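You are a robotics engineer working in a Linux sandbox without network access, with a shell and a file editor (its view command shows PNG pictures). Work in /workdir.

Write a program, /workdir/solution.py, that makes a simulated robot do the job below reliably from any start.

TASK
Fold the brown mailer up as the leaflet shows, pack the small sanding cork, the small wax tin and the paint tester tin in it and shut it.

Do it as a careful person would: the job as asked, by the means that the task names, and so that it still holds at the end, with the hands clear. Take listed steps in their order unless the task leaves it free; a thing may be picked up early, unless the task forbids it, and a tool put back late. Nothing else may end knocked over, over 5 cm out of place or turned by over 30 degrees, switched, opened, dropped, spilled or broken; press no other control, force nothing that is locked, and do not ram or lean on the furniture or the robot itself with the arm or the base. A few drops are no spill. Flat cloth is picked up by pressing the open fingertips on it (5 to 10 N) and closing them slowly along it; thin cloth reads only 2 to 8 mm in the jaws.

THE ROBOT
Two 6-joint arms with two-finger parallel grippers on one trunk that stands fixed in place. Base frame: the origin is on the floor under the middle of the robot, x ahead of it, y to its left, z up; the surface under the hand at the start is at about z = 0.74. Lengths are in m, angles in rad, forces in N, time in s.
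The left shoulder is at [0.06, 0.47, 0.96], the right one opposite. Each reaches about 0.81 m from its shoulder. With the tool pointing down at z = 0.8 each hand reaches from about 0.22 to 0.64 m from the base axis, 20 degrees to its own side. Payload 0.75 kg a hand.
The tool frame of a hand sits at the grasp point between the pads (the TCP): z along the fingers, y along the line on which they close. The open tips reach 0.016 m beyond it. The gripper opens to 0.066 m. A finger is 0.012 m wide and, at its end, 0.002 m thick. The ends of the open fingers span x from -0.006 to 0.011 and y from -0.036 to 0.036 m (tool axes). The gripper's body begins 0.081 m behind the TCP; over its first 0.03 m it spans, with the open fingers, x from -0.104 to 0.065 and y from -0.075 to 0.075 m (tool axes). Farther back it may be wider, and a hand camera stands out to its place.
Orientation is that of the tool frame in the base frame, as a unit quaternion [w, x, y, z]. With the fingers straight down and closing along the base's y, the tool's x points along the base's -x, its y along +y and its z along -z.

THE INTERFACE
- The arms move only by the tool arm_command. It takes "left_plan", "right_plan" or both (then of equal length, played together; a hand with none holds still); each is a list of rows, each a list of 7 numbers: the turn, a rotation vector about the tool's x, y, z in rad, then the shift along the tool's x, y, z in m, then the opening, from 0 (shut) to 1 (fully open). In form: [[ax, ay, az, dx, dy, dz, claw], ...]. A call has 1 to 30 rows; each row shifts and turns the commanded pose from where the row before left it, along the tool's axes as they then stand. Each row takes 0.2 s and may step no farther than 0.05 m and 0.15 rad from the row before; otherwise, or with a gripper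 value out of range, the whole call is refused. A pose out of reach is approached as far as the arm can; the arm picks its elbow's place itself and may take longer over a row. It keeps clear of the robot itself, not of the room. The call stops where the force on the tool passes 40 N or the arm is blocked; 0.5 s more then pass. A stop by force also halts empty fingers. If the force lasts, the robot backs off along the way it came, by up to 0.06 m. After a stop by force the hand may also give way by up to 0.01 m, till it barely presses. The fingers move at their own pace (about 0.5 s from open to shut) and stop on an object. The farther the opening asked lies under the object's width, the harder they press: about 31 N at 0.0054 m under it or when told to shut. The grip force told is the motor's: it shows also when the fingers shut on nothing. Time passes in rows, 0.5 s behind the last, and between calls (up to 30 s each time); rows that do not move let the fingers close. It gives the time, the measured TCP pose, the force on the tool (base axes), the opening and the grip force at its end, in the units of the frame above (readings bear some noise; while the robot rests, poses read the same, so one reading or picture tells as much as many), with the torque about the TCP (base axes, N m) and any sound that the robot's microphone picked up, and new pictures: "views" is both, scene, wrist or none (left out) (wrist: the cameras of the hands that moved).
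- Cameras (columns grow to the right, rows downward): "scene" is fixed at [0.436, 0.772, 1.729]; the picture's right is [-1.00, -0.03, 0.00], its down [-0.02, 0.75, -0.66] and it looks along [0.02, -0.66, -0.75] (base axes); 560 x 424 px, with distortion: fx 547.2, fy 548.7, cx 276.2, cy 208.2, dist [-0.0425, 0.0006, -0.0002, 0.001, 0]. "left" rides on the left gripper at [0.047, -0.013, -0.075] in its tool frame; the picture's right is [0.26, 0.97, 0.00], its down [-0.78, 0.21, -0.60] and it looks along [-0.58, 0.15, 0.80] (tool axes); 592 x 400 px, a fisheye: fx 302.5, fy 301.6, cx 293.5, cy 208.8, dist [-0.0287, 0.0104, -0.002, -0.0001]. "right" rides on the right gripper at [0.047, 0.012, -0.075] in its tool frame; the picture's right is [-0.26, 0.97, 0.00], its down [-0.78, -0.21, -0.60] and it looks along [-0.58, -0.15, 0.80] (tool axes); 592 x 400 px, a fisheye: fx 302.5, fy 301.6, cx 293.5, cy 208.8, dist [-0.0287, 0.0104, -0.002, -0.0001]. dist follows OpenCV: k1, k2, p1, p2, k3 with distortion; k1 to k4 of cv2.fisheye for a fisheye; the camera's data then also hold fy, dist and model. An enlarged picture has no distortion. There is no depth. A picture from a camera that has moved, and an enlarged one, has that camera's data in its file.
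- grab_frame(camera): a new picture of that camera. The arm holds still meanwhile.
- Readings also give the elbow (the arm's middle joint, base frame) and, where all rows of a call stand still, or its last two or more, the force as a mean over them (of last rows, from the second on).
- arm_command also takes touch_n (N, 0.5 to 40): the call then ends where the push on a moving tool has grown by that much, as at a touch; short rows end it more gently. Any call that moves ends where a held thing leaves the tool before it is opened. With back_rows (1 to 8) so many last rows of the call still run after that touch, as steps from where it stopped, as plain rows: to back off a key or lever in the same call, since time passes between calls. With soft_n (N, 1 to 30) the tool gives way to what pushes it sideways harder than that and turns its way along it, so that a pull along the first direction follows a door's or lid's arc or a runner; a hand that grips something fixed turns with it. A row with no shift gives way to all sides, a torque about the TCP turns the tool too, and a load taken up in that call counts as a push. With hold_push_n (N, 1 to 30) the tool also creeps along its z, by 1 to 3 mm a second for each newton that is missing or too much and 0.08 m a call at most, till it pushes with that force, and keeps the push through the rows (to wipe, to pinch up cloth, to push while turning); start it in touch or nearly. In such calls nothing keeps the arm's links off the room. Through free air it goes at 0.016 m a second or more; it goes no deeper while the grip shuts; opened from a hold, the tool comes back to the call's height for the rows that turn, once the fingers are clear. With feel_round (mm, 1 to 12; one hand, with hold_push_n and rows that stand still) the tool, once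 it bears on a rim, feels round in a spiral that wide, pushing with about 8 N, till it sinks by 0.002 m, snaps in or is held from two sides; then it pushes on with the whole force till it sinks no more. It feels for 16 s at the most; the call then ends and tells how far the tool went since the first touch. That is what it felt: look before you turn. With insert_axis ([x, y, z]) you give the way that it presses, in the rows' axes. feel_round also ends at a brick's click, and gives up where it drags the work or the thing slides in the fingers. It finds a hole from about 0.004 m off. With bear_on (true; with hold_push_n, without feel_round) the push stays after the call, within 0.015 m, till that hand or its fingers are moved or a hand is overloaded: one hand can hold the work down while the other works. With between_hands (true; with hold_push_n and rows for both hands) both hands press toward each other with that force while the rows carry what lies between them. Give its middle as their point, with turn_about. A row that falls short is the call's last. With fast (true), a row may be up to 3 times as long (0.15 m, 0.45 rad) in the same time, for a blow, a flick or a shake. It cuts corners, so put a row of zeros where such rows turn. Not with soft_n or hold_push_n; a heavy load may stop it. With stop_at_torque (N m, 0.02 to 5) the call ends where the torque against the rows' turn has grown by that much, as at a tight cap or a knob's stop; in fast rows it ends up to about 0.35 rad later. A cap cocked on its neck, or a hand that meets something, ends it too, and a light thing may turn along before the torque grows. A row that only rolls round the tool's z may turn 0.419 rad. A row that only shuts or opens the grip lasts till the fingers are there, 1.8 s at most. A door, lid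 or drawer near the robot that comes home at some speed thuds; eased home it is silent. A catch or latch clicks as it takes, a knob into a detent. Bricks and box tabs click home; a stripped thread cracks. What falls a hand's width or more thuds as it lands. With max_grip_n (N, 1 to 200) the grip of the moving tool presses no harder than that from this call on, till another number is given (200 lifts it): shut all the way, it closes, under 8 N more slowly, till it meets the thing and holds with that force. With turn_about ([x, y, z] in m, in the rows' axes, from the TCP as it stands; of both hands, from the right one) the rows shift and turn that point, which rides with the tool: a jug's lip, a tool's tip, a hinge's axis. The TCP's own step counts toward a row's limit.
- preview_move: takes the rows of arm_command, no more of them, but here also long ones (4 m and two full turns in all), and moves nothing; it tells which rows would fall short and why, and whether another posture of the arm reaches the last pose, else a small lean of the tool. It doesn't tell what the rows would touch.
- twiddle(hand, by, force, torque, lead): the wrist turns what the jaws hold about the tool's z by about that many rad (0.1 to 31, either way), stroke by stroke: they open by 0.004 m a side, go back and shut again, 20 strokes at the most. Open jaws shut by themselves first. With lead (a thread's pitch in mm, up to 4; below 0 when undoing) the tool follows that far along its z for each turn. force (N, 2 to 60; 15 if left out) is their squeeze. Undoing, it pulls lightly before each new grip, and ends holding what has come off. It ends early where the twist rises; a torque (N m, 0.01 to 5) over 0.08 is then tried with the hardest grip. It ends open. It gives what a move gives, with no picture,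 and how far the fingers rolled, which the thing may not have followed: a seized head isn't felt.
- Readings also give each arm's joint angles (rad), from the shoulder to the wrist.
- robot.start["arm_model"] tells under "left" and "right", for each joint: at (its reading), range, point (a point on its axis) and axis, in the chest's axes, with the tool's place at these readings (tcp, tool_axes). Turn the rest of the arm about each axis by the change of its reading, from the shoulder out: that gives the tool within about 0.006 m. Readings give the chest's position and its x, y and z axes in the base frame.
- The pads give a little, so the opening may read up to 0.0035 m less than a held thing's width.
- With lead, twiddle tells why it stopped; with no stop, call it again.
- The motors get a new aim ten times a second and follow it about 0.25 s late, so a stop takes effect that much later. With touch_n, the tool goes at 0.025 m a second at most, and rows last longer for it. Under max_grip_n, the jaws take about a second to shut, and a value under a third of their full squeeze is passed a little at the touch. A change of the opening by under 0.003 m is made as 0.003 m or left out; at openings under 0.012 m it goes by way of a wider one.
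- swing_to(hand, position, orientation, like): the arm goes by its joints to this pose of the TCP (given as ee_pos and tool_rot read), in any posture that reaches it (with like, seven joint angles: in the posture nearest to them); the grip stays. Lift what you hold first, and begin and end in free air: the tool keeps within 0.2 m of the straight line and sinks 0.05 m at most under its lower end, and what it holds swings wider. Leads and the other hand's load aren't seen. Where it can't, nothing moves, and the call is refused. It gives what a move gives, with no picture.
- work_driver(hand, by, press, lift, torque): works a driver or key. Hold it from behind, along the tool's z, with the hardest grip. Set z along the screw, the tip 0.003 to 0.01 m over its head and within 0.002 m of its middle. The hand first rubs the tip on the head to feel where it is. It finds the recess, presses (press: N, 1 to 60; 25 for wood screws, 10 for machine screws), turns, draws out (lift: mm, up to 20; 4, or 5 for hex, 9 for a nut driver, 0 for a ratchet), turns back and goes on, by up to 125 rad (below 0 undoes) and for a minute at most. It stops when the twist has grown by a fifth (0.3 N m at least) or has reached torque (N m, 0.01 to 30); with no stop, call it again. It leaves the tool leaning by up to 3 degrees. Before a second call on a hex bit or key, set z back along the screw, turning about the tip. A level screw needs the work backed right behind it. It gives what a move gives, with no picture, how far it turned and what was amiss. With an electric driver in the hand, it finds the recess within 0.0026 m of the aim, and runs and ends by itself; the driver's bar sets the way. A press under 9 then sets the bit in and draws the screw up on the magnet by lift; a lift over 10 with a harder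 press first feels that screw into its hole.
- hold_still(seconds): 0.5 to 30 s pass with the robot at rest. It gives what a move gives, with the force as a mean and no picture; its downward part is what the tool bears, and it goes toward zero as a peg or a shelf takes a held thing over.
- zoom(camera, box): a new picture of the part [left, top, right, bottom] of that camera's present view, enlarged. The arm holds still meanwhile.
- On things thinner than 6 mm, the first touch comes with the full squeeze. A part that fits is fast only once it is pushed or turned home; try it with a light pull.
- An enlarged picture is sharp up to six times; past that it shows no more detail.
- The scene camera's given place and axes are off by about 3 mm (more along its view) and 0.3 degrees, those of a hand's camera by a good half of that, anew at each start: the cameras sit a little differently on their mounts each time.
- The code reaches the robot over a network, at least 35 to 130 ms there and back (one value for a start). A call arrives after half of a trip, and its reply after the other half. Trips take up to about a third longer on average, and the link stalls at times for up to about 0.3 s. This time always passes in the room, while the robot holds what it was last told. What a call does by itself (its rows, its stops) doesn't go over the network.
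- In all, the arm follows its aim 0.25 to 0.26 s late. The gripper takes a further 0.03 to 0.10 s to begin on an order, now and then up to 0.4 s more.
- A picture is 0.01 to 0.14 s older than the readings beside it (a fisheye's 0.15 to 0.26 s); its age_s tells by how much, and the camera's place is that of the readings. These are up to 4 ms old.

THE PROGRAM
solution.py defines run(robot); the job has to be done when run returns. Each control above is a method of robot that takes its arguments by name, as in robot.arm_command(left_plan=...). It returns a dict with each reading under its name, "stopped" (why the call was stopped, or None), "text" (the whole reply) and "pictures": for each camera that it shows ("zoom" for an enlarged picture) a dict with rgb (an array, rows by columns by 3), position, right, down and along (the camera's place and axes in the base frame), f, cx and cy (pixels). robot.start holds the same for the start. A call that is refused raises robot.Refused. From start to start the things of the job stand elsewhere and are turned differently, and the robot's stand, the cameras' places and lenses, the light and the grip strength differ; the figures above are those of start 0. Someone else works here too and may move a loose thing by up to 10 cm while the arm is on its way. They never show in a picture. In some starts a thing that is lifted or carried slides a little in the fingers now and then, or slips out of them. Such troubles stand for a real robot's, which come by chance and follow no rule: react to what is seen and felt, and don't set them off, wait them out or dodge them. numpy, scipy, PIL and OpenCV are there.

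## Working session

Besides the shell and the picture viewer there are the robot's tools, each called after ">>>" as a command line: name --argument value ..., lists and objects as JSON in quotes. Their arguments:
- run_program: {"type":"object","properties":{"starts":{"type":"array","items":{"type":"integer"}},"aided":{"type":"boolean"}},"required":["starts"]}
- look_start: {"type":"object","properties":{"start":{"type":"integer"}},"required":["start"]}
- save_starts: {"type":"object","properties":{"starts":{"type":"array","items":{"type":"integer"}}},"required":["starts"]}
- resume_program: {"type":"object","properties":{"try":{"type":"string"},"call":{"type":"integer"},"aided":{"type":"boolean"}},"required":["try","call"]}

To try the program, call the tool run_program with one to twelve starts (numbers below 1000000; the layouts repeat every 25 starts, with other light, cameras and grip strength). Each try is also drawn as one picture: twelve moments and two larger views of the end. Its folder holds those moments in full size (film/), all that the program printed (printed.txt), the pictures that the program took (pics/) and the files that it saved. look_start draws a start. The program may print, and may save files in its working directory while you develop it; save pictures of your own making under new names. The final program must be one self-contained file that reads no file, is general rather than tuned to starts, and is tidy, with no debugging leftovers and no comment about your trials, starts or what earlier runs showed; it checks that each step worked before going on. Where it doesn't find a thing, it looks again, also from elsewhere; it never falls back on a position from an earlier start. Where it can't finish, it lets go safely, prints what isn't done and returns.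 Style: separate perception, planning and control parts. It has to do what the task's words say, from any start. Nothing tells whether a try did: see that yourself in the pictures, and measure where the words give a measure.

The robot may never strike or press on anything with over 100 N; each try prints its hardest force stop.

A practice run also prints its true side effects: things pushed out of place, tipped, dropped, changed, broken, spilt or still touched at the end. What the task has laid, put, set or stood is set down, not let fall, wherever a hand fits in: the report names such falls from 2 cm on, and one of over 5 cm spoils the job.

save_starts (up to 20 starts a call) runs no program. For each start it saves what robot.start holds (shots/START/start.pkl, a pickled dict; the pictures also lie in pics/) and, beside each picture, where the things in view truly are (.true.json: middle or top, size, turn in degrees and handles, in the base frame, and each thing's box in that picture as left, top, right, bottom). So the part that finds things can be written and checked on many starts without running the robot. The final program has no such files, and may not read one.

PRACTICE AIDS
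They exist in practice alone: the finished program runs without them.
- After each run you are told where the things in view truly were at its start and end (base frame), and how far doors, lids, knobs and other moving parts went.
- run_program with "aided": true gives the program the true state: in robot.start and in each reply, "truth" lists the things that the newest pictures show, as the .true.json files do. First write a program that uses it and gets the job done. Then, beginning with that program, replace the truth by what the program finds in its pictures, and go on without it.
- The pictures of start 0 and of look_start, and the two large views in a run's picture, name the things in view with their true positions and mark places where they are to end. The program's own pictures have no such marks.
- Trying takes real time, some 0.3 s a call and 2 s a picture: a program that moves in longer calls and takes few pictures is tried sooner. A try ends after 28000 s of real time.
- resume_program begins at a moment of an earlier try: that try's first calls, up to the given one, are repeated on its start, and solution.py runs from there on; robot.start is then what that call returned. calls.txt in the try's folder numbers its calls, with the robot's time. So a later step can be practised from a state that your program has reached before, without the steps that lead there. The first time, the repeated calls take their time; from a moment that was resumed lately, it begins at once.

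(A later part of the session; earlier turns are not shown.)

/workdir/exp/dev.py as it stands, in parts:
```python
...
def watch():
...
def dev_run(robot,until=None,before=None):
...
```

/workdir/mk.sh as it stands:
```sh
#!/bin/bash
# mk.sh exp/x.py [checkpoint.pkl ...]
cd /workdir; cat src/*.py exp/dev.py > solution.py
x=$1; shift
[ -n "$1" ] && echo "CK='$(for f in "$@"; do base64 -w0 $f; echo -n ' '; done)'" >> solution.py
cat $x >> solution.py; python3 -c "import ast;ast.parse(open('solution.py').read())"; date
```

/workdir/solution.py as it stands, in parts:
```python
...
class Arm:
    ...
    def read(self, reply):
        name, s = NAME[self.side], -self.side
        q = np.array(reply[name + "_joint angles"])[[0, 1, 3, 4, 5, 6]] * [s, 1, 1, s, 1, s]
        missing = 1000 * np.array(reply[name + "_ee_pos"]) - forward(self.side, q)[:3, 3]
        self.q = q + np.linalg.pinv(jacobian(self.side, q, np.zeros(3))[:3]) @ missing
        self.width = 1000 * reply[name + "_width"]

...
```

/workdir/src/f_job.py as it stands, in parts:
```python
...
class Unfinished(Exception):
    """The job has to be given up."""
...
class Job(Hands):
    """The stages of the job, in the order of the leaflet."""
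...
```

```bash
cd /workdir; cat > exp/x.py <<'E'
def run(robot):
    watch()
    def stop(*a): raise Unfinished('go on (end of test)')
    Job.bring_to=stop
    dev_run(robot)
E
./mk.sh exp/x.py
```

```text
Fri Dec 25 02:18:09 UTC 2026
```

>>> run_program --starts '[300,303,305,313,314,317]' --aided true

```text
start 300: the program ran to its end; ended at 217 s after 134 calls; force stops 0; side effects: none; picture: runs/081_start300/film.png
truly, at the start (base frame, m): brown mailer middle [0.345, -0.193, 0.741], turned -85.0 degrees; small sanding cork middle [0.631, 0.061, 0.749], turned 108.0 degrees; brown mailer inside top [0.349, -0.193, 0.743], turned -85.0 degrees; small wax tin middle [0.469, 0.051, 0.75], turned -54.0 degrees; paint tester tin middle [0.619, 0.216, 0.753], turned -112.0 degrees; brown mailer right outer wall middle [0.356, -0.311, 0.741], turned to -0.0 degrees (shut 90.0, open 0.0); brown mailer back wall middle [0.428, -0.186, 0.741], turned to -0.0 degrees (shut 90.0, open 0.0); brown mailer front wall middle [0.263, -0.201, 0.741], turned to -0.0 degrees (shut 90.0, open 0.0); brown mailer right back ear middle [0.436, -0.295, 0.741], turned to 0.0 degrees (shut 90.0, open 0.0); brown mailer right front ear middle [0.273, -0.309, 0.741], turned to -0.0 degrees (shut 90.0, open 0.0); brown mailer right wall top middle [0.358, -0.343, 0.741], turned to 0.0 degrees (shut 90.0, open 0.0); brown mailer right inner wall middle [0.361, -0.374, 0.741], turned to 0.0 degrees (shut 90.0, open 0.0); brown mailer left outer wall middle [0.335, -0.076, 0.741], turned to -0.0 degrees (shut 90.0, open 0.0); brown mailer left back ear middle [0.417, -0.078, 0.741], turned to 0.0 degrees (shut 90.0, open 0.0); brown mailer lid middle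 [0.509, -0.179, 0.741], turned to -0.0 degrees (shut 90.0, open 0.0); brown mailer left front ear middle [0.255, -0.092, 0.741], turned to -0.0 degrees (shut 90.0, open 0.0)
truly, at the end (base frame, m): brown mailer middle [0.345, -0.193, 0.741], turned -85.0 degrees; small sanding cork middle [0.329, 0.499, 0.749], turned 152.0 degrees; brown mailer inside top [0.349, -0.193, 0.743], turned -85.0 degrees; small wax tin middle [0.411, 0.449, 0.75], turned -39.0 degrees; paint tester tin middle [0.332, 0.398, 0.753], turned -97.0 degrees; white china knob middle [0.572, 0.489, 0.752], turned -90.0 degrees; gilt ornament middle [0.605, 0.405, 0.746], turned 0.0 degrees; brown mailer right wall top middle [0.358, -0.343, 0.741], turned to 0.0 degrees (shut 90.0, open 0.0); brown mailer right outer wall middle [0.356, -0.311, 0.741], turned to -0.0 degrees (shut 90.0, open 0.0); brown mailer right inner wall middle [0.361, -0.374, 0.741], turned to 0.0 degrees (shut 90.0, open 0.0); white china knob middle [0.63, 0.489, 0.752], turned -90.0 degrees; brown mailer right front ear middle [0.273, -0.309, 0.741], turned to -0.0 degrees (shut 90.0, open 0.0); brown mailer right back ear middle [0.436, -0.295, 0.741], turned to 0.0 degrees (shut 90.0, open 0.0); brown mailer front wall middle [0.263, -0.201, 0.741], turned to -0.0 degrees (shut 90.0, open 0.0); brown mailer back wall middle [0.428, -0.186, 0.741], turned to -0.0 degrees (shut 90.0, open 0.0); brown mailer right lid wing middle [0.518, -0.277, 0.741], turned to 0.0 degrees (shut 90.0, open 0.0)
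truly, parts that move: brown mailer right outer wall turns from 90 (shut) to 0 (open) degrees: -0 at the start, -0 to -0 on the way, -0 at the end; brown mailer back wall turns from 90 (shut) to 0 (open) degrees: -0 at the start, -0 to -0 on the way, -0 at the end; brown mailer front wall turns from 90 (shut) to 0 (open) degrees: -0 at the start, -0 to -0 on the way, -0 at the end; brown mailer right back ear turns from 90 (shut) to 0 (open) degrees: 0 at the start, 0 to 0 on the way, 0 at the end; brown mailer right front ear turns from 90 (shut) to 0 (open) degrees: -0 at the start, -0 to -0 on the way, -0 at the end; brown mailer right wall top turns from 90 (shut) to 0 (open) degrees: 0 at the start, 0 to 0 on the way, 0 at the end; brown mailer right inner wall turns from 90 (shut) to 0 (open) degrees: 0 at the start, 0 to 0 on the way, 0 at the end; brown mailer left outer wall turns from 90 (shut) to 0 (open) degrees: -0 at the start, -0 to -0 on the way, -0 at the end

start 303: the program ran to its end; ended at 152 s after 108 calls; force stops 0; side effects: none; picture: runs/081_start303/film.png
truly, at the start (base frame, m): brown mailer middle [0.398, -0.101, 0.741], turned -116.0 degrees; small sanding cork middle [0.458, 0.174, 0.749], turned -173.0 degrees; brown mailer inside top [0.401, -0.103, 0.743], turned -116.0 degrees; small wax tin middle [0.284, 0.09, 0.75], turned -121.0 degrees; paint tester tin middle [0.576, 0.023, 0.753], turned -50.0 degrees; brown mailer right outer wall middle [0.347, -0.207, 0.741], turned to -0.0 degrees (shut 90.0, open 0.0); brown mailer right back ear middle [0.424, -0.234, 0.741], turned to 0.0 degrees (shut 90.0, open 0.0); brown mailer right wall top middle [0.333, -0.236, 0.741], turned to 0.0 degrees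 (shut 90.0, open 0.0); brown mailer right front ear middle [0.277, -0.164, 0.741], turned to -0.0 degrees (shut 90.0, open 0.0); brown mailer back wall middle [0.473, -0.137, 0.741], turned to -0.0 degrees (shut 90.0, open 0.0); brown mailer right inner wall middle [0.319, -0.265, 0.741], turned to 0.0 degrees (shut 90.0, open 0.0); brown mailer front wall middle [0.323, -0.065, 0.741], turned to 0.0 degrees (shut 90.0, open 0.0); brown mailer right lid wing middle [0.504, -0.261, 0.741], turned to 0.0 degrees (shut 90.0, open 0.0); brown mailer lid middle [0.546, -0.172, 0.741], turned to -0.0 degrees (shut 90.0, open 0.0); brown mailer left front ear middle [0.371, 0.032, 0.741], turned to -0.0 degrees (shut 90.0, open 0.0); brown mailer left outer wall middle [0.449, 0.005, 0.741], turned to -0.0 degrees (shut 90.0, open 0.0)
truly, at the end (base frame, m): brown mailer middle [0.398, -0.101, 0.741], turned -116.0 degrees; small sanding cork middle [0.326, 0.401, 0.749], turned 150.0 degrees; brown mailer inside top [0.401, -0.103, 0.743], turned -116.0 degrees; small wax tin middle [0.327, 0.5, 0.75], turned -107.0 degrees; paint tester tin middle [0.432, 0.401, 0.753], turned -35.0 degrees; gilt ornament middle [0.555, 0.455, 0.746], turned 0.0 degrees; white china knob middle [0.522, 0.539, 0.752], turned -90.0 degrees; white china knob middle [0.58, 0.539, 0.752], turned -90.0 degrees; brown mailer right inner wall middle [0.319, -0.265, 0.741], turned to 0.0 degrees (shut 90.0, open 0.0); brown mailer right wall top middle [0.333, -0.236, 0.741], turned to 0.0 degrees (shut 90.0, open 0.0); brown mailer right back ear middle [0.424, -0.234, 0.741], turned to 0.0 degrees (shut 90.0, open 0.0); brown mailer right outer wall middle [0.347, -0.207, 0.741], turned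 to -0.0 degrees (shut 90.0, open 0.0); brown mailer right lid wing middle [0.504, -0.261, 0.741], turned to 0.0 degrees (shut 90.0, open 0.0); short divider middle [0.645, 0.565, 0.781], turned -90.0 degrees; brown mailer right front ear middle [0.277, -0.164, 0.741], turned to -0.0 degrees (shut 90.0, open 0.0); short divider middle [0.685, 0.565, 0.781], turned -90.0 degrees
truly, parts that move: brown mailer right outer wall turns from 90 (shut) to 0 (open) degrees: -0 at the start, -0 to -0 on the way, -0 at the end; brown mailer right back ear turns from 90 (shut) to 0 (open) degrees: 0 at the start, 0 to 0 on the way, 0 at the end; brown mailer right wall top turns from 90 (shut) to 0 (open) degrees: 0 at the start, 0 to 0 on the way, 0 at the end; brown mailer right front ear turns from 90 (shut) to 0 (open) degrees: -0 at the start, -0 to -0 on the way, -0 at the end; brown mailer back wall turns from 90 (shut) to 0 (open) degrees: -0 at the start, -0 to -0 on the way, -0 at the end; brown mailer right inner wall turns from 90 (shut) to 0 (open) degrees: 0 at the start, 0 to 0 on the way, 0 at the end; brown mailer front wall turns from 90 (shut) to 0 (open) degrees: 0 at the start, 0 to 0 on the way, 0 at the end; brown mailer right lid wing turns from 90 (shut) to 0 (open) degrees: 0 at the start, 0 to 0 on the way, 0 at the end

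start 305: the program ran to its end; ended at 152 s after 103 calls; force stops 0; side effects: none; picture: runs/081_start305/film.png
truly, at the start (base frame, m): brown mailer middle [0.327, -0.082, 0.741], turned -101.0 degrees; small sanding cork middle [0.454, 0.026, 0.752], turned -174.0 degrees; brown mailer inside top [0.331, -0.083, 0.743], turned -101.0 degrees; small wax tin middle [0.504, 0.224, 0.75], turned 89.0 degrees; paint tester tin middle [0.364, 0.197, 0.753], turned 173.0 degrees; brown mailer back wall middle [0.409, -0.097, 0.741], turned to -0.0 degrees (shut 90.0, open 0.0); brown mailer right outer wall middle [0.306, -0.198, 0.741], turned to -0.0 degrees (shut 90.0, open 0.0); brown mailer front wall middle [0.246, -0.067, 0.741], turned to 0.0 degrees (shut 90.0, open 0.0); brown mailer right back ear middle [0.388, -0.204, 0.741], turned to 0.0 degrees (shut 90.0, open 0.0); brown mailer right wall top middle [0.3, -0.229, 0.741], turned to 0.0 degrees (shut 90.0, open 0.0); brown mailer right front ear middle [0.227, -0.174, 0.741], turned to -0.0 degrees (shut 90.0, open 0.0); brown mailer left outer wall middle [0.349, 0.033, 0.741], turned to -0.0 degrees (shut 90.0, open 0.0); brown mailer left back ear middle [0.427, 0.01, 0.741], turned to -0.0 degrees (shut 90.0, open 0.0); brown mailer lid middle [0.489, -0.112, 0.741], turned to -0.0 degrees (shut 90.0, open 0.0); brown mailer left front ear middle [0.267, 0.04, 0.741], turned to -0.0 degrees (shut 90.0, open 0.0); brown mailer right inner wall middle [0.294, -0.261, 0.741], turned to 0.0 degrees (shut 90.0, open 0.0)
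truly, at the end (base frame, m): brown mailer middle [0.327, -0.082, 0.742], turned -101.0 degrees; small sanding cork middle [0.412, 0.448, 0.749], turned 151.0 degrees; brown mailer inside top [0.331, -0.083, 0.743], turned -101.0 degrees; small wax tin middle [0.33, 0.395, 0.75], turned 103.0 degrees; paint tester tin middle [0.329, 0.496, 0.753], turned -172.0 degrees; white china knob middle [0.522, 0.489, 0.752], turned -90.0 degrees; gilt ornament middle [0.555, 0.405, 0.746], turned 0.0 degrees; white china knob middle [0.58, 0.489, 0.752], turned -90.0 degrees; brown mailer right inner wall middle [0.294, -0.261, 0.742], turned to 0.0 degrees (shut 90.0, open 0.0); short divider middle [0.645, 0.515, 0.781], turned -90.0 degrees; brown mailer right wall top middle [0.3, -0.229, 0.742], turned to 0.0 degrees (shut 90.0, open 0.0); brown mailer right back ear middle [0.388, -0.204, 0.742], turned to 0.0 degrees (shut 90.0, open 0.0); brown mailer right outer wall middle [0.306, -0.197, 0.742], turned to 0.0 degrees (shut 90.0, open 0.0); brown mailer right lid wing middle [0.472, -0.209, 0.742], turned to 0.0 degrees (shut 90.0, open 0.0); short divider middle [0.685, 0.515, 0.781], turned -90.0 degrees; slotted block middle [0.685, 0.515, 0.752], turned -90.0 degrees
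truly, parts that move: brown mailer back wall turns from 90 (shut) to 0 (open) degrees: -0 at the start, -0 to -0 on the way, -0 at the end; brown mailer right outer wall turns from 90 (shut) to 0 (open) degrees: -0 at the start, -0 to -0 on the way, 0 at the end; brown mailer front wall turns from 90 (shut) to 0 (open) degrees: 0 at the start, 0 to 0 on the way, -0 at the end; brown mailer right back ear turns from 90 (shut) to 0 (open) degrees: 0 at the start, 0 to 0 on the way, 0 at the end; brown mailer right wall top turns from 90 (shut) to 0 (open) degrees: 0 at the start, 0 to 0 on the way, 0 at the end; brown mailer right front ear turns from 90 (shut) to 0 (open) degrees: -0 at the start, -0 to -0 on the way, -0 at the end; brown mailer left outer wall turns from 90 (shut) to 0 (open) degrees: -0 at the start, -0 to -0 on the way, -0 at the end; brown mailer left back ear turns from 90 (shut) to 0 (open) degrees: -0 at the start, -0 to -0 on the way, -0 at the end

start 313: the program ran to its end; ended at 217 s after 136 calls; force stops 0; side effects: none; picture: runs/081_start313/film.png
truly, at the start (base frame, m): brown mailer middle [0.339, -0.198, 0.741], turned -111.0 degrees; small sanding cork middle [0.589, -0.053, 0.749], turned 103.0 degrees; brown mailer inside top [0.343, -0.2, 0.743], turned -111.0 degrees; small wax tin middle [0.517, 0.192, 0.75], turned 44.0 degrees; paint tester tin middle [0.311, 0.108, 0.753], turned 125.0 degrees; brown mailer back wall middle [0.417, -0.228, 0.741], turned to -0.0 degrees (shut 90.0, open 0.0); brown mailer lid middle [0.493, -0.257, 0.741], turned to -0.0 degrees (shut 90.0, open 0.0); brown mailer left inner wall middle [0.404, -0.029, 0.741], turned to 0.0 degrees (shut 90.0, open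 0.0); brown mailer right lid wing middle [0.458, -0.349, 0.741], turned to 0.0 degrees (shut 90.0, open 0.0); brown mailer right back ear middle [0.376, -0.329, 0.741], turned to 0.0 degrees (shut 90.0, open 0.0); brown mailer left lid wing middle [0.529, -0.166, 0.741], turned to 0.0 degrees (shut 90.0, open 0.0); brown mailer left wall top middle [0.393, -0.058, 0.741], turned to 0.0 degrees (shut 90.0, open 0.0); brown mailer left back ear middle [0.454, -0.126, 0.741], turned to 0.0 degrees (shut 90.0, open 0.0); brown mailer left front ear middle [0.302, -0.067, 0.741], turned to -0.0 degrees (shut 90.0, open 0.0); brown mailer tuck flap middle [0.565, -0.285, 0.741], turned to -0.0 degrees (shut 90.0, open 0.0); brown mailer left outer wall middle [0.381, -0.088, 0.741], turned to -0.0 degrees (shut 90.0, open 0.0)
truly, at the end (base frame, m): brown mailer middle [0.339, -0.198, 0.741], turned -111.0 degrees; small sanding cork middle [0.428, 0.401, 0.749], turned 151.0 degrees; brown mailer inside top [0.343, -0.2, 0.743], turned -111.0 degrees; small wax tin middle [0.327, 0.402, 0.75], turned 60.0 degrees; paint tester tin middle [0.329, 0.501, 0.753], turned 140.0 degrees; white china knob middle [0.522, 0.489, 0.752], turned -90.0 degrees; gilt ornament middle [0.555, 0.405, 0.746], turned 0.0 degrees; white china knob middle [0.58, 0.489, 0.752], turned -90.0 degrees; brown mailer right back ear middle [0.376, -0.329, 0.741], turned to 0.0 degrees (shut 90.0, open 0.0); brown mailer right outer wall middle [0.297, -0.308, 0.741], turned to -0.0 degrees (shut 90.0, open 0.0); brown mailer right wall top middle [0.285, -0.338, 0.741], turned to 0.0 degrees (shut 90.0, open 0.0); brown mailer right inner wall middle [0.274, -0.368, 0.741], turned to 0.0 degrees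 (shut 90.0, open 0.0); brown mailer right lid wing middle [0.458, -0.349, 0.741], turned to 0.0 degrees (shut 90.0, open 0.0); short divider middle [0.645, 0.515, 0.781], turned -90.0 degrees; brown mailer back wall middle [0.417, -0.228, 0.741], turned to -0.0 degrees (shut 90.0, open 0.0); brown mailer right front ear middle [0.224, -0.27, 0.741], turned to -0.0 degrees (shut 90.0, open 0.0)
truly, parts that move: brown mailer back wall turns from 90 (shut) to 0 (open) degrees: -0 at the start, -0 to -0 on the way, -0 at the end; brown mailer lid turns from 90 (shut) to 0 (open) degrees: -0 at the start, -0 to -0 on the way, -0 at the end; brown mailer left inner wall turns from 90 (shut) to 0 (open) degrees: 0 at the start, 0 to 0 on the way, 0 at the end; brown mailer right lid wing turns from 90 (shut) to 0 (open) degrees: 0 at the start, 0 to 0 on the way, 0 at the end; brown mailer right back ear turns from 90 (shut) to 0 (open) degrees: 0 at the start, 0 to 0 on the way, 0 at the end; brown mailer left lid wing turns from 90 (shut) to 0 (open) degrees: 0 at the start, 0 to 0 on the way, 0 at the end; brown mailer left wall top turns from 90 (shut) to 0 (open) degrees: 0 at the start, 0 to 0 on the way, 0 at the end; brown mailer left back ear turns from 90 (shut) to 0 (open) degrees: 0 at the start, 0 to 0 on the way, 0 at the end

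start 314: the program ran to its end; ended at 212 s after 136 calls; force stops 0; side effects: none; picture: runs/081_start314/film.png
truly, at the start (base frame, m): brown mailer middle [0.382, -0.235, 0.741], turned -105.0 degrees; small sanding cork middle [0.576, -0.106, 0.749], turned 88.0 degrees; brown mailer inside top [0.386, -0.236, 0.743], turned -105.0 degrees; small wax tin middle [0.484, 0.21, 0.75], turned 5.0 degrees; paint tester tin middle [0.519, 0.034, 0.753], turned -17.0 degrees; brown mailer left inner wall middle [0.43, -0.06, 0.741], turned to 0.0 degrees (shut 90.0, open 0.0); brown mailer left wall top middle [0.422, -0.09, 0.741], turned to 0.0 degrees (shut 90.0, open 0.0); brown mailer left front ear middle [0.332, -0.108, 0.741], turned to -0.0 degrees (shut 90.0, open 0.0); brown mailer left outer wall middle [0.413, -0.121, 0.741], turned to -0.0 degrees (shut 90.0, open 0.0); brown mailer right outer wall middle [0.351, -0.348, 0.741], turned to -0.0 degrees (shut 90.0, open 0.0); brown mailer right front ear middle [0.275, -0.318, 0.741], turned to -0.0 degrees (shut 90.0, open 0.0); brown mailer front wall middle [0.302, -0.213, 0.741], turned to 0.0 degrees (shut 90.0, open 0.0); brown mailer right wall top middle [0.342, -0.379, 0.741], turned to 0.0 degrees (shut 90.0, open 0.0); brown mailer right back ear middle [0.432, -0.361, 0.741], turned to 0.0 degrees (shut 90.0, open 0.0); brown mailer right inner wall middle [0.334, -0.41, 0.741], turned to 0.0 degrees (shut 90.0, open 0.0); brown mailer back wall middle [0.462, -0.257, 0.741], turned to -0.0 degrees (shut 90.0, open 0.0)
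truly, at the end (base frame, m): brown mailer middle [0.382, -0.235, 0.741], turned -105.0 degrees; small sanding cork middle [0.432, 0.399, 0.749], turned 150.0 degrees; brown mailer inside top [0.386, -0.236, 0.743], turned -105.0 degrees; small wax tin middle [0.334, 0.398, 0.75], turned 20.0 degrees; paint tester tin middle [0.334, 0.499, 0.753], turned -1.0 degrees; white china knob middle [0.572, 0.439, 0.752], turned -90.0 degrees; gilt ornament middle [0.605, 0.355, 0.746], turned 0.0 degrees; white china knob middle [0.63, 0.439, 0.752], turned -90.0 degrees; brown mailer right outer wall middle [0.351, -0.348, 0.741], turned to -0.0 degrees (shut 90.0, open 0.0); brown mailer right wall top middle [0.342, -0.379, 0.741], turned to 0.0 degrees (shut 90.0, open 0.0); brown mailer right inner wall middle [0.334, -0.41, 0.741], turned to 0.0 degrees (shut 90.0, open 0.0); brown mailer right back ear middle [0.432, -0.361, 0.741], turned to 0.0 degrees (shut 90.0, open 0.0); brown mailer right front ear middle [0.275, -0.318, 0.741], turned to -0.0 degrees (shut 90.0, open 0.0); brown mailer back wall middle [0.462, -0.257, 0.741], turned to -0.0 degrees (shut 90.0, open 0.0); brown mailer front wall middle [0.302, -0.213, 0.741], turned to 0.0 degrees (shut 90.0, open 0.0); brown mailer right lid wing middle [0.515, -0.373, 0.741], turned to 0.0 degrees (shut 90.0, open 0.0)
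truly, parts that move: brown mailer left inner wall turns from 90 (shut) to 0 (open) degrees: 0 at the start, 0 to 0 on the way, 0 at the end; brown mailer left wall top turns from 90 (shut) to 0 (open) degrees: 0 at the start, 0 to 0 on the way, 0 at the end; brown mailer left front ear turns from 90 (shut) to 0 (open) degrees: -0 at the start, -0 to -0 on the way, -0 at the end; brown mailer left outer wall turns from 90 (shut) to 0 (open) degrees: -0 at the start, -0 to -0 on the way, -0 at the end; brown mailer right outer wall turns from 90 (shut) to 0 (open) degrees: -0 at the start, -0 to -0 on the way, -0 at the end; brown mailer right front ear turns from 90 (shut) to 0 (open) degrees: -0 at the start, -0 to -0 on the way, -0 at the end; brown mailer front wall turns from 90 (shut) to 0 (open) degrees: 0 at the start, 0 to 0 on the way, 0 at the end; brown mailer right wall top turns from 90 (shut) to 0 (open) degrees: 0 at the start, 0 to 0 on the way, 0 at the end

start 317: the program ran to its end; ended at 192 s after 120 calls; force stops 0; side effects: none; picture: runs/081_start317/film.png
truly, at the start (base frame, m): brown mailer middle [0.343, -0.159, 0.741], turned -60.0 degrees; small sanding cork middle [0.371, 0.151, 0.749], turned -135.0 degrees; brown mailer inside top [0.346, -0.157, 0.743], turned -60.0 degrees; small wax tin middle [0.503, 0.277, 0.75], turned -179.0 degrees; paint tester tin middle [0.322, 0.234, 0.753], turned 2.0 degrees; brown mailer left outer wall middle [0.284, -0.057, 0.741], turned to -0.0 degrees (shut 90.0, open 0.0); brown mailer left wall top middle [0.267, -0.029, 0.741], turned to 0.0 degrees (shut 90.0, open 0.0); brown mailer left front ear middle [0.218, -0.106, 0.741], turned to -0.0 degrees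 (shut 90.0, open 0.0); brown mailer left inner wall middle [0.251, -0.002, 0.741], turned to 0.0 degrees (shut 90.0, open 0.0); brown mailer left back ear middle [0.359, -0.024, 0.741], turned to 0.0 degrees (shut 90.0, open 0.0); brown mailer front wall middle [0.272, -0.2, 0.741], turned to 0.0 degrees (shut 90.0, open 0.0); brown mailer back wall middle [0.415, -0.117, 0.741], turned to -0.0 degrees (shut 90.0, open 0.0); brown mailer left lid wing middle [0.436, 0.009, 0.741], turned to 0.0 degrees (shut 90.0, open 0.0); brown mailer lid middle [0.485, -0.076, 0.741], turned to -0.0 degrees (shut 90.0, open 0.0); brown mailer right front ear middle [0.327, -0.294, 0.741], turned to -0.0 degrees (shut 90.0, open 0.0); brown mailer right outer wall middle [0.402, -0.26, 0.741], turned to -0.0 degrees (shut 90.0, open 0.0)
truly, at the end (base frame, m): brown mailer middle [0.343, -0.159, 0.741], turned -60.0 degrees; small sanding cork middle [0.434, 0.394, 0.749], turned 149.0 degrees; brown mailer inside top [0.346, -0.157, 0.743], turned -60.0 degrees; small wax tin middle [0.336, 0.393, 0.75], turned -164.0 degrees; paint tester tin middle [0.333, 0.493, 0.753], turned 17.0 degrees; gilt ornament middle [0.555, 0.455, 0.746], turned 0.0 degrees; white china knob middle [0.522, 0.539, 0.752], turned -90.0 degrees; white china knob middle [0.58, 0.539, 0.752], turned -90.0 degrees; brown mailer right front ear middle [0.327, -0.294, 0.741], turned to -0.0 degrees (shut 90.0, open 0.0); brown mailer right inner wall middle [0.435, -0.315, 0.741], turned to 0.0 degrees (shut 90.0, open 0.0); brown mailer right wall top middle [0.419, -0.288, 0.741], turned to 0.0 degrees (shut 90.0, open 0.0); brown mailer right outer wall middle [0.402, -0.26, 0.741], turned to -0.0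 degrees (shut 90.0, open 0.0); brown mailer front wall middle [0.272, -0.2, 0.741], turned to 0.0 degrees (shut 90.0, open 0.0); short divider middle [0.645, 0.565, 0.781], turned -90.0 degrees; brown mailer right back ear middle [0.468, -0.211, 0.741], turned to 0.0 degrees (shut 90.0, open 0.0); short divider middle [0.685, 0.565, 0.781], turned -90.0 degrees
truly, parts that move: brown mailer left outer wall turns from 90 (shut) to 0 (open) degrees: -0 at the start, -0 to -0 on the way, -0 at the end; brown mailer left wall top turns from 90 (shut) to 0 (open) degrees: 0 at the start, 0 to 0 on the way, 0 at the end; brown mailer left front ear turns from 90 (shut) to 0 (open) degrees: -0 at the start, -0 to -0 on the way, -0 at the end; brown mailer left inner wall turns from 90 (shut) to 0 (open) degrees: 0 at the start, 0 to 0 on the way, 0 at the end; brown mailer left back ear turns from 90 (shut) to 0 (open) degrees: 0 at the start, 0 to 0 on the way, 0 at the end; brown mailer front wall turns from 90 (shut) to 0 (open) degrees: 0 at the start, 0 to 0 on the way, 0 at the end; brown mailer back wall turns from 90 (shut) to 0 (open) degrees: -0 at the start, -0 to -0 on the way, -0 at the end; brown mailer left lid wing turns from 90 (shut) to 0 (open) degrees: 0 at the start, 0 to 0 on the way, 0 at the end
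```

```bash
cd /workdir; for d in runs/081_*; do echo == $d; grep -v "^  File\|^    [~a-z.(]*[(^~]\|^    raise\|^    return\|seen " $d/log.txt | cut -c1-150; done
```

```text
== runs/081_start300
# 0 survey | t 0 real 0  box 345 -193 741 yaw -85 tilt 0
    blank [ 343.5 -187.     5.4] [ 345. -193.    5.]
    cal 13 13 [  1.  -4.  -5. -72. -10.   6.] [ -0.   2.   3.   8.  14. -30.]
    ? 54 sanding cork False [623.  64.  16.] [631.  61.  18.]
# 57 make_room | t 100 real 168  
# 57 set_aside paint tester tin | t 100 real 168  
# 76 set_aside sanding cork | t 128 real 206  
    ? 85 sanding cork True [623.  60.  16.] [631.  61.  18.]
    ? 95 sanding cork True [370.  98.  34.] [377. 101.  36.]
# 95 set_aside sanding cork | t 154 real 259  
# 115 set_aside wax tin | t 188 real 315  
    126 l [145 235  12] m [-2  2 -3] f [ 1 -1  2] w66  
    127 l [145 235   6] m [-2  2 -3] f [ 1 -1  2] w66  
FAILED 134 Traceback (most recent call last):
    self.bring_to(NEAR_BENCH)
    def stop(*a): raise Unfinished('go on (end of test)')
                  ^^^^^^^^^^^^^^^^^^^^^^^^^^^^^^^^^^^^^^^
<run_path>.Unfinished: could not go on (end of test)

== runs/081_start303
# 0 survey | t 0 real 0  box 398 -101 741 yaw -116 tilt 0
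    blank [ 398.5 -107.   -25.8] [ 398. -101.  -26.]
    cal 11 11 [ -0.   2.   2.  -0. -11.  22.] [   0.    5.  -10.  -14.   -0. -120.]
    ? 45 paint tester tin False None [ 576.   23. -140.]
    ? 48 paint tester tin False [572.  22.   0.] [ 576.   23. -140.]
# 51 make_room | t 70 real 132  
# 51 set_aside sanding cork | t 70 real 132  
# 70 set_aside wax tin | t 94 real 174  
# 89 set_aside paint tester tin | t 125 real 213  
FAILED 108 Traceback (most recent call last):
    self.bring_to(NEAR_BENCH)
    def stop(*a): raise Unfinished('go on (end of test)')
                  ^^^^^^^^^^^^^^^^^^^^^^^^^^^^^^^^^^^^^^^
<run_path>.Unfinished: could not go on (end of test)

== runs/081_start305
# 0 survey | t 0 real 0  box 327 -82 741 yaw -101 tilt 0
    blank [336.5 -72.  -10.8] [327. -82. -11.]
    cal 10 10 [ -0.  -1.   6.  27. -10. -45.] [ -1.   0.   4.  33.  15. -32.]
    ? 43 paint tester tin False None [364. 197.  83.]
# 46 make_room | t 66 real 125  
# 46 set_aside wax tin | t 66 real 125  
# 65 set_aside paint tester tin | t 94 real 172  
# 84 set_aside sanding cork | t 124 real 212  
FAILED 103 Traceback (most recent call last):
    self.bring_to(NEAR_BENCH)
    def stop(*a): raise Unfinished('go on (end of test)')
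                  ^^^^^^^^^^^^^^^^^^^^^^^^^^^^^^^^^^^^^^^
<run_path>.Unfinished: could not go on (end of test)

== runs/081_start313
# 0 survey | t 0 real 0  box 339 -198 741 yaw -111 tilt 0
    blank [ 336.  -197.5  -21. ] [ 339. -198.  -21.]
    cal 13 13 [ -0.  -3.  -5. -13. -25. -17.] [-0.  9.  2. -8. 11. 35.]
    ? 55 sanding cork False [566. -45. 106.] [589. -53.  13.]
# 58 make_room | t 97 real 167  
# 58 set_aside wax tin | t 97 real 167  
# 77 set_aside paint tester tin | t 125 real 204  
# 96 set_aside sanding cork | t 154 real 261  
# 116 set_aside sanding cork | t 183 real 310  
FAILED 136 Traceback (most recent call last):
    self.bring_to(NEAR_BENCH)
    def stop(*a): raise Unfinished('go on (end of test)')
                  ^^^^^^^^^^^^^^^^^^^^^^^^^^^^^^^^^^^^^^^
<run_path>.Unfinished: could not go on (end of test)

== runs/081_start314
# 0 survey | t 0 real 0  box 382 -235 741 yaw -105 tilt 0
    blank [ 377.5 -232.5  -15.6] [ 382. -235.  -15.]
    cal 12 12 [-1. -3. -2. 33. -1. 42.] [  -1.   -4.   -2.   51.    3. -104.]
    ?? 47 fit [-3.4  2.1 -0.3]
    ? 50 sanding cork False [ 568. -100.   -4.] [ 576. -106.   -2.]
    ? 50 paint tester tin False [514.  37.   0.] [ 519.   34. -107.]
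    ? 53 sanding cork False [ 568. -101.   -2.] [ 576. -106.   -2.]
# 57 make_room | t 92 real 162  
# 57 set_aside wax tin | t 92 real 162  
# 77 set_aside paint tester tin | t 122 real 203  
# 96 set_aside sanding cork | t 151 real 247  
    113 r [-123 -228    7] m [-1  3 -4] f [ 0 -1  0] w52  
# 116 set_aside sanding cork | t 180 real 303  
FAILED 136 Traceback (most recent call last):
    self.bring_to(NEAR_BENCH)
    def stop(*a): raise Unfinished('go on (end of test)')
                  ^^^^^^^^^^^^^^^^^^^^^^^^^^^^^^^^^^^^^^^
<run_path>.Unfinished: could not go on (end of test)

== runs/081_start317
# 0 survey | t 0 real 0  box 343 -159 741 yaw -60 tilt 0
    blank [ 333.5 -150.    30.6] [ 343. -159.   30.]
    cal 13 13 [ -1.  -5.   1.  48. -36. -46.] [ -1.   1.   4.  34.  22. -47.]
    ?? 51 fit [-1.3  4.7  0.5]
    ? 54 wax tin False None [503. 277.  91.]
    ? 54 paint tester tin False None [322. 234. -88.]
    ? 57 paint tester tin False None [322. 234. -88.]
    ? 60 paint tester tin False None [322. 234. -88.]
# 63 make_room | t 106 real 185  
# 63 set_aside wax tin | t 106 real 185  
# 82 set_aside paint tester tin | t 134 real 222  
# 101 set_aside sanding cork | t 165 real 274  
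FAILED 120 Traceback (most recent call last):
    self.bring_to(NEAR_BENCH)
    def stop(*a): raise Unfinished('go on (end of test)')
                  ^^^^^^^^^^^^^^^^^^^^^^^^^^^^^^^^^^^^^^^
<run_path>.Unfinished: could not go on (end of test)
```

```bash
cd /workdir; cat src/*.py > solution.py; cp -r src old/src_082; python3 -m pyflakes solution.py 2>/dev/null; python3 -c "import ast;ast.parse(open('solution.py').read())"; awk 'length>130' solution.py | wc -l
```

```text
0
```

>>> run_program --starts '[224,225,226,227,228,229,230,231,232,233,234,235]'

```text
start 224: the program ran to its end; ended at 1298 s after 768 calls; force stops 0; side effects: none; picture: runs/082_start224/film.png
truly, at the start (base frame, m): brown mailer middle [0.424, -0.118, 0.742], turned 178.0 degrees; small sanding cork middle [0.47, 0.074, 0.749], turned -117.0 degrees; brown mailer inside top [0.424, -0.122, 0.743], turned 178.0 degrees; small wax tin middle [0.506, 0.216, 0.75], turned -59.0 degrees; paint tester tin middle [0.332, 0.167, 0.753], turned 177.0 degrees; brown mailer right wall top middle [0.274, -0.113, 0.742], turned to -0.0 degrees (shut 90.0, open 0.0); brown mailer right outer wall middle [0.306, -0.114, 0.742], turned to -0.0 degrees (shut 90.0, open 0.0); brown mailer right inner wall middle [0.242, -0.112, 0.742], turned to -0.0 degrees (shut 90.0, open 0.0); brown mailer right front ear middle [0.318, -0.033, 0.742], turned to -0.0 degrees (shut 90.0, open 0.0); brown mailer right back ear middle [0.313, -0.196, 0.742], turned to -0.0 degrees (shut 90.0, open 0.0); brown mailer front wall middle [0.426, -0.035, 0.742], turned to -0.0 degrees (shut 90.0, open 0.0); brown mailer back wall middle [0.421, -0.201, 0.742], turned to -0.0 degrees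 (shut 90.0, open 0.0); brown mailer right lid wing middle [0.32, -0.28, 0.742], turned to -0.0 degrees (shut 90.0, open 0.0); brown mailer lid middle [0.419, -0.282, 0.742], turned to 0.0 degrees (shut 90.0, open 0.0); brown mailer left outer wall middle [0.541, -0.122, 0.742], turned to -0.0 degrees (shut 90.0, open 0.0); brown mailer left front ear middle [0.535, -0.04, 0.742], turned to -0.0 degrees (shut 90.0, open 0.0)
truly, at the end (base frame, m): brown mailer left wall top middle [0.427, 0.122, 0.8], turned to 86.1 degrees (shut 90.0, open 0.0); brown mailer left outer wall middle [0.427, 0.125, 0.771], turned to 89.5 degrees (shut 90.0, open 0.0); brown mailer left lid wing middle [0.427, 0.112, 0.776], turned to 93.9 degrees (shut 90.0, open 0.0); brown mailer left inner wall middle [0.426, 0.118, 0.771], turned to 93.2 degrees (shut 90.0, open 0.0); brown mailer right wall top middle [0.422, -0.049, 0.8], turned to 89.6 degrees (shut 90.0, open 0.0); brown mailer lid middle [0.425, 0.036, 0.797], turned to 91.4 degrees (shut 90.0, open 0.0); brown mailer right outer wall middle [0.422, -0.052, 0.771], turned to 89.5 degrees (shut 90.0, open 0.0); brown mailer right inner wall middle [0.422, -0.045, 0.771], turned to 89.7 degrees (shut 90.0, open 0.0); brown mailer right lid wing middle [0.423, -0.039, 0.776], turned to 94.7 degrees (shut 90.0, open 0.0); brown mailer front wall middle [0.37, 0.038, 0.77], turned to 89.3 degrees (shut 90.0, open 0.0); brown mailer tuck flap middle [0.373, 0.038, 0.769], turned to 88.1 degrees (shut 90.0, open 0.0); brown mailer back wall middle [0.478, 0.035, 0.771], turned to 91.1 degrees (shut 90.0, open 0.0); gilt ornament middle [0.555, 0.455, 0.746], turned 0.0 degrees; white china knob middle [0.522, 0.539, 0.752], turned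 -90.0 degrees; white china knob middle [0.58, 0.539, 0.752], turned -90.0 degrees; leaflet middle [0.751, 0.008, 0.873], turned -73.0 degrees
truly, parts that move: brown mailer right wall top turns from 90 (shut) to 0 (open) degrees: -0 at the start, -0 to 99.4 on the way, 89.6 at the end; brown mailer right outer wall turns from 90 (shut) to 0 (open) degrees: -0 at the start, -0.5 to 90.5 on the way, 89.5 at the end; brown mailer right inner wall turns from 90 (shut) to 0 (open) degrees: -0 at the start, -0 to 100.2 on the way, 89.7 at the end; brown mailer right front ear turns from 90 (shut) to 0 (open) degrees: -0 at the start, -18.2 to 169 on the way, 89.7 at the end; brown mailer right back ear turns from 90 (shut) to 0 (open) degrees: -0 at the start, -16.3 to 169.9 on the way, 89.7 at the end; brown mailer front wall turns from 90 (shut) to 0 (open) degrees: -0 at the start, -0 to 140.6 on the way, 89.3 at the end; brown mailer back wall turns from 90 (shut) to 0 (open) degrees: -0 at the start, -0.1 to 141.2 on the way, 91.1 at the end; brown mailer right lid wing turns from 90 (shut) to 0 (open) degrees: -0 at the start, -0.1 to 172 on the way, 94.7 at the end
The mailer is folded, packed and shut.

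start 225: the program ran to its end; ended at 1283 s after 758 calls; force stops 0; side effects: none; picture: runs/082_start225/film.png
truly, at the start (base frame, m): brown mailer middle [0.345, -0.193, 0.741], turned -85.0 degrees; small sanding cork middle [0.631, 0.061, 0.749], turned 108.0 degrees; brown mailer inside top [0.349, -0.193, 0.743], turned -85.0 degrees; small wax tin middle [0.469, 0.051, 0.75], turned -54.0 degrees; paint tester tin middle [0.619, 0.216, 0.753], turned -112.0 degrees; brown mailer back wall middle [0.428, -0.186, 0.741], turned to -0.0 degrees (shut 90.0, open 0.0); brown mailer right back ear middle [0.436, -0.295, 0.741], turned to 0.0 degrees (shut 90.0, open 0.0); brown mailer right outer wall middle [0.356, -0.311, 0.741], turned to -0.0 degrees (shut 90.0, open 0.0); brown mailer right wall top middle [0.358, -0.343, 0.741], turned to 0.0 degrees (shut 90.0, open 0.0); brown mailer lid middle [0.509, -0.179, 0.741], turned to -0.0 degrees (shut 90.0, open 0.0); brown mailer right lid wing middle [0.518, -0.277, 0.741], turned to 0.0 degrees (shut 90.0, open 0.0); brown mailer front wall middle [0.263, -0.201, 0.741], turned to -0.0 degrees (shut 90.0, open 0.0); brown mailer right front ear middle [0.273, -0.309, 0.741], turned to -0.0 degrees (shut 90.0, open 0.0); brown mailer left back ear middle [0.417, -0.078, 0.741], turned to 0.0 degrees (shut 90.0, open 0.0); brown mailer right inner wall middle [0.361, -0.374, 0.741], turned to 0.0 degrees (shut 90.0, open 0.0); brown mailer left outer wall middle [0.335, -0.076, 0.741], turned to -0.0 degrees (shut 90.0, open 0.0)
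truly, at the end (base frame, m): brown mailer middle [0.428, 0.031, 0.741], turned -94.0 degrees; brown mailer left wall top middle [0.433, 0.116, 0.8], turned to 81.7 degrees (shut 90.0, open 0.0); brown mailer right wall top middle [0.422, -0.054, 0.8], turned to 83.8 degrees (shut 90.0, open 0.0); brown mailer left front ear middle [0.402, 0.118, 0.769], turned to 89.5 degrees (shut 90.0, open 0.0); brown mailer left lid wing middle [0.433, 0.107, 0.776], turned to 92.2 degrees (shut 90.0, open 0.0); brown mailer left inner wall middle [0.433, 0.112, 0.772], turned to 97.5 degrees (shut 90.0, open 0.0); brown mailer left outer wall middle [0.433, 0.119, 0.771], turned to 89.6 degrees (shut 90.0, open 0.0); brown mailer front wall middle [0.373, 0.034, 0.77], turned to 89.3 degrees (shut 90.0, open 0.0); brown mailer tuck flap middle [0.376, 0.034, 0.77], turned to 88.3 degrees (shut 90.0, open 0.0); brown mailer lid middle [0.428, 0.031, 0.797], turned to 91.3 degrees (shut 90.0, open 0.0); brown mailer right outer wall middle [0.422, -0.057, 0.771], turned to 89.6 degrees (shut 90.0, open 0.0); brown mailer right lid wing middle [0.423, -0.045, 0.776], turned to 93.5 degrees (shut 90.0, open 0.0); brown mailer right inner wall middle [0.422, -0.05, 0.772], turned to 95.5 degrees (shut 90.0, open 0.0); brown mailer back wall middle [0.481, 0.027, 0.771], turned to 91.2 degrees (shut 90.0, open 0.0); gilt ornament middle [0.605, 0.405, 0.746], turned 0.0 degrees
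truly, parts that move: brown mailer back wall turns from 90 (shut) to 0 (open) degrees: -0 at the start, -0 to 141.1 on the way, 91.2 at the end; brown mailer right back ear turns from 90 (shut) to 0 (open) degrees: 0 at the start, -17.3 to 169 on the way, 89.7 at the end; brown mailer right outer wall turns from 90 (shut) to 0 (open) degrees: -0 at the start, -0.9 to 90.5 on the way, 89.6 at the end; brown mailer right wall top turns from 90 (shut) to 0 (open) degrees: 0 at the start, 0 to 99 on the way, 83.8 at the end; brown mailer lid turns from 90 (shut) to 0 (open) degrees: -0 at the start, -1.9 to 91.3 on the way, 91.3 at the end; brown mailer right lid wing turns from 90 (shut) to 0 (open) degrees: 0 at the start, -0.9 to 171.5 on the way, 93.5 at the end; brown mailer front wall turns from 90 (shut) to 0 (open) degrees: -0 at the start, -0 to 140.1 on the way, 89.3 at the end; brown mailer right front ear turns from 90 (shut) to 0 (open) degrees: -0 at the start, -16.5 to 170.1 on the way, 89.8 at the end
The mailer is folded, packed and shut.

start 226: the program ran to its end; ended at 1241 s after 742 calls; force stops 0; side effects: none; picture: runs/082_start226/film.png
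truly, at the start (base frame, m): brown mailer middle [0.375, -0.088, 0.742], turned -144.0 degrees; small sanding cork middle [0.295, 0.214, 0.749], turned 107.0 degrees; brown mailer inside top [0.377, -0.092, 0.743], turned -144.0 degrees; small wax tin middle [0.441, 0.224, 0.75], turned -126.0 degrees; paint tester tin middle [0.59, 0.232, 0.753], turned -109.0 degrees; brown mailer right front ear middle [0.239, -0.086, 0.742], turned to -0.0 degrees (shut 90.0, open 0.0); brown mailer front wall middle [0.327, -0.021, 0.742], turned to -0.0 degrees (shut 90.0, open 0.0); brown mailer right outer wall middle [0.28, -0.157, 0.742], turned to -0.0 degrees (shut 90.0, open 0.0); brown mailer right wall top middle [0.253, -0.176, 0.742], turned to -0.0 degrees (shut 90.0, open 0.0); gilt ornament middle [0.555, 0.505, 0.746], turned 0.0 degrees; brown mailer right inner wall middle [0.228, -0.195, 0.742], turned to -0.0 degrees (shut 90.0, open 0.0); brown mailer left front ear middle [0.415, 0.041, 0.742], turned to -0.0 degrees (shut 90.0, open 0.0); brown mailer right back ear middle [0.335, -0.218, 0.742], turned to -0.0 degrees (shut 90.0, open 0.0); brown mailer back wall middle [0.424, -0.156, 0.742], turned to -0.1 degrees (shut 90.0, open 0.0); brown mailer left outer wall middle [0.47, -0.02, 0.742], turned to -0.0 degrees (shut 90.0, open 0.0); brown mailer left inner wall middle [0.522, 0.018, 0.742], turned to -0.0 degrees (shut 90.0, open 0.0)
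truly, at the end (base frame, m): brown mailer middle [0.419, 0.027, 0.741], turned -93.0 degrees; brown mailer left wall top middle [0.423, 0.112, 0.8], turned to 82.4 degrees (shut 90.0, open 0.0); brown mailer left outer wall middle [0.423, 0.115, 0.771], turned to 89.6 degrees (shut 90.0, open 0.0); brown mailer left lid wing middle [0.423, 0.102, 0.776], turned to 94.0 degrees (shut 90.0, open 0.0); brown mailer left inner wall middle [0.423, 0.108, 0.772], turned to 96.8 degrees (shut 90.0, open 0.0); brown mailer right wall top middle [0.415, -0.058, 0.8], turned to 87.6 degrees (shut 90.0, open 0.0); brown mailer lid middle [0.419, 0.027, 0.797], turned to 91.4 degrees (shut 90.0, open 0.0); brown mailer right outer wall middle [0.415, -0.061, 0.771], turned to 89.5 degrees (shut 90.0, open 0.0); brown mailer right inner wall middle [0.415, -0.054, 0.771], turned to 91.7 degrees (shut 90.0, open 0.0); brown mailer right lid wing middle [0.416, -0.049, 0.776], turned to 93.6 degrees (shut 90.0, open 0.0); brown mailer front wall middle [0.365, 0.03, 0.77], turned to 89.3 degrees (shut 90.0, open 0.0); brown mailer tuck flap middle [0.368, 0.03, 0.769], turned to 88.1 degrees (shut 90.0, open 0.0); brown mailer back wall middle [0.472, 0.024, 0.771], turned to 91.1 degrees (shut 90.0, open 0.0); gilt ornament middle [0.555, 0.505, 0.746], turned 0.0 degrees; leaflet middle [0.803, -0.09, 0.873], turned -97.0 degrees; white china knob middle [0.522, 0.589, 0.752], turned -90.0 degrees
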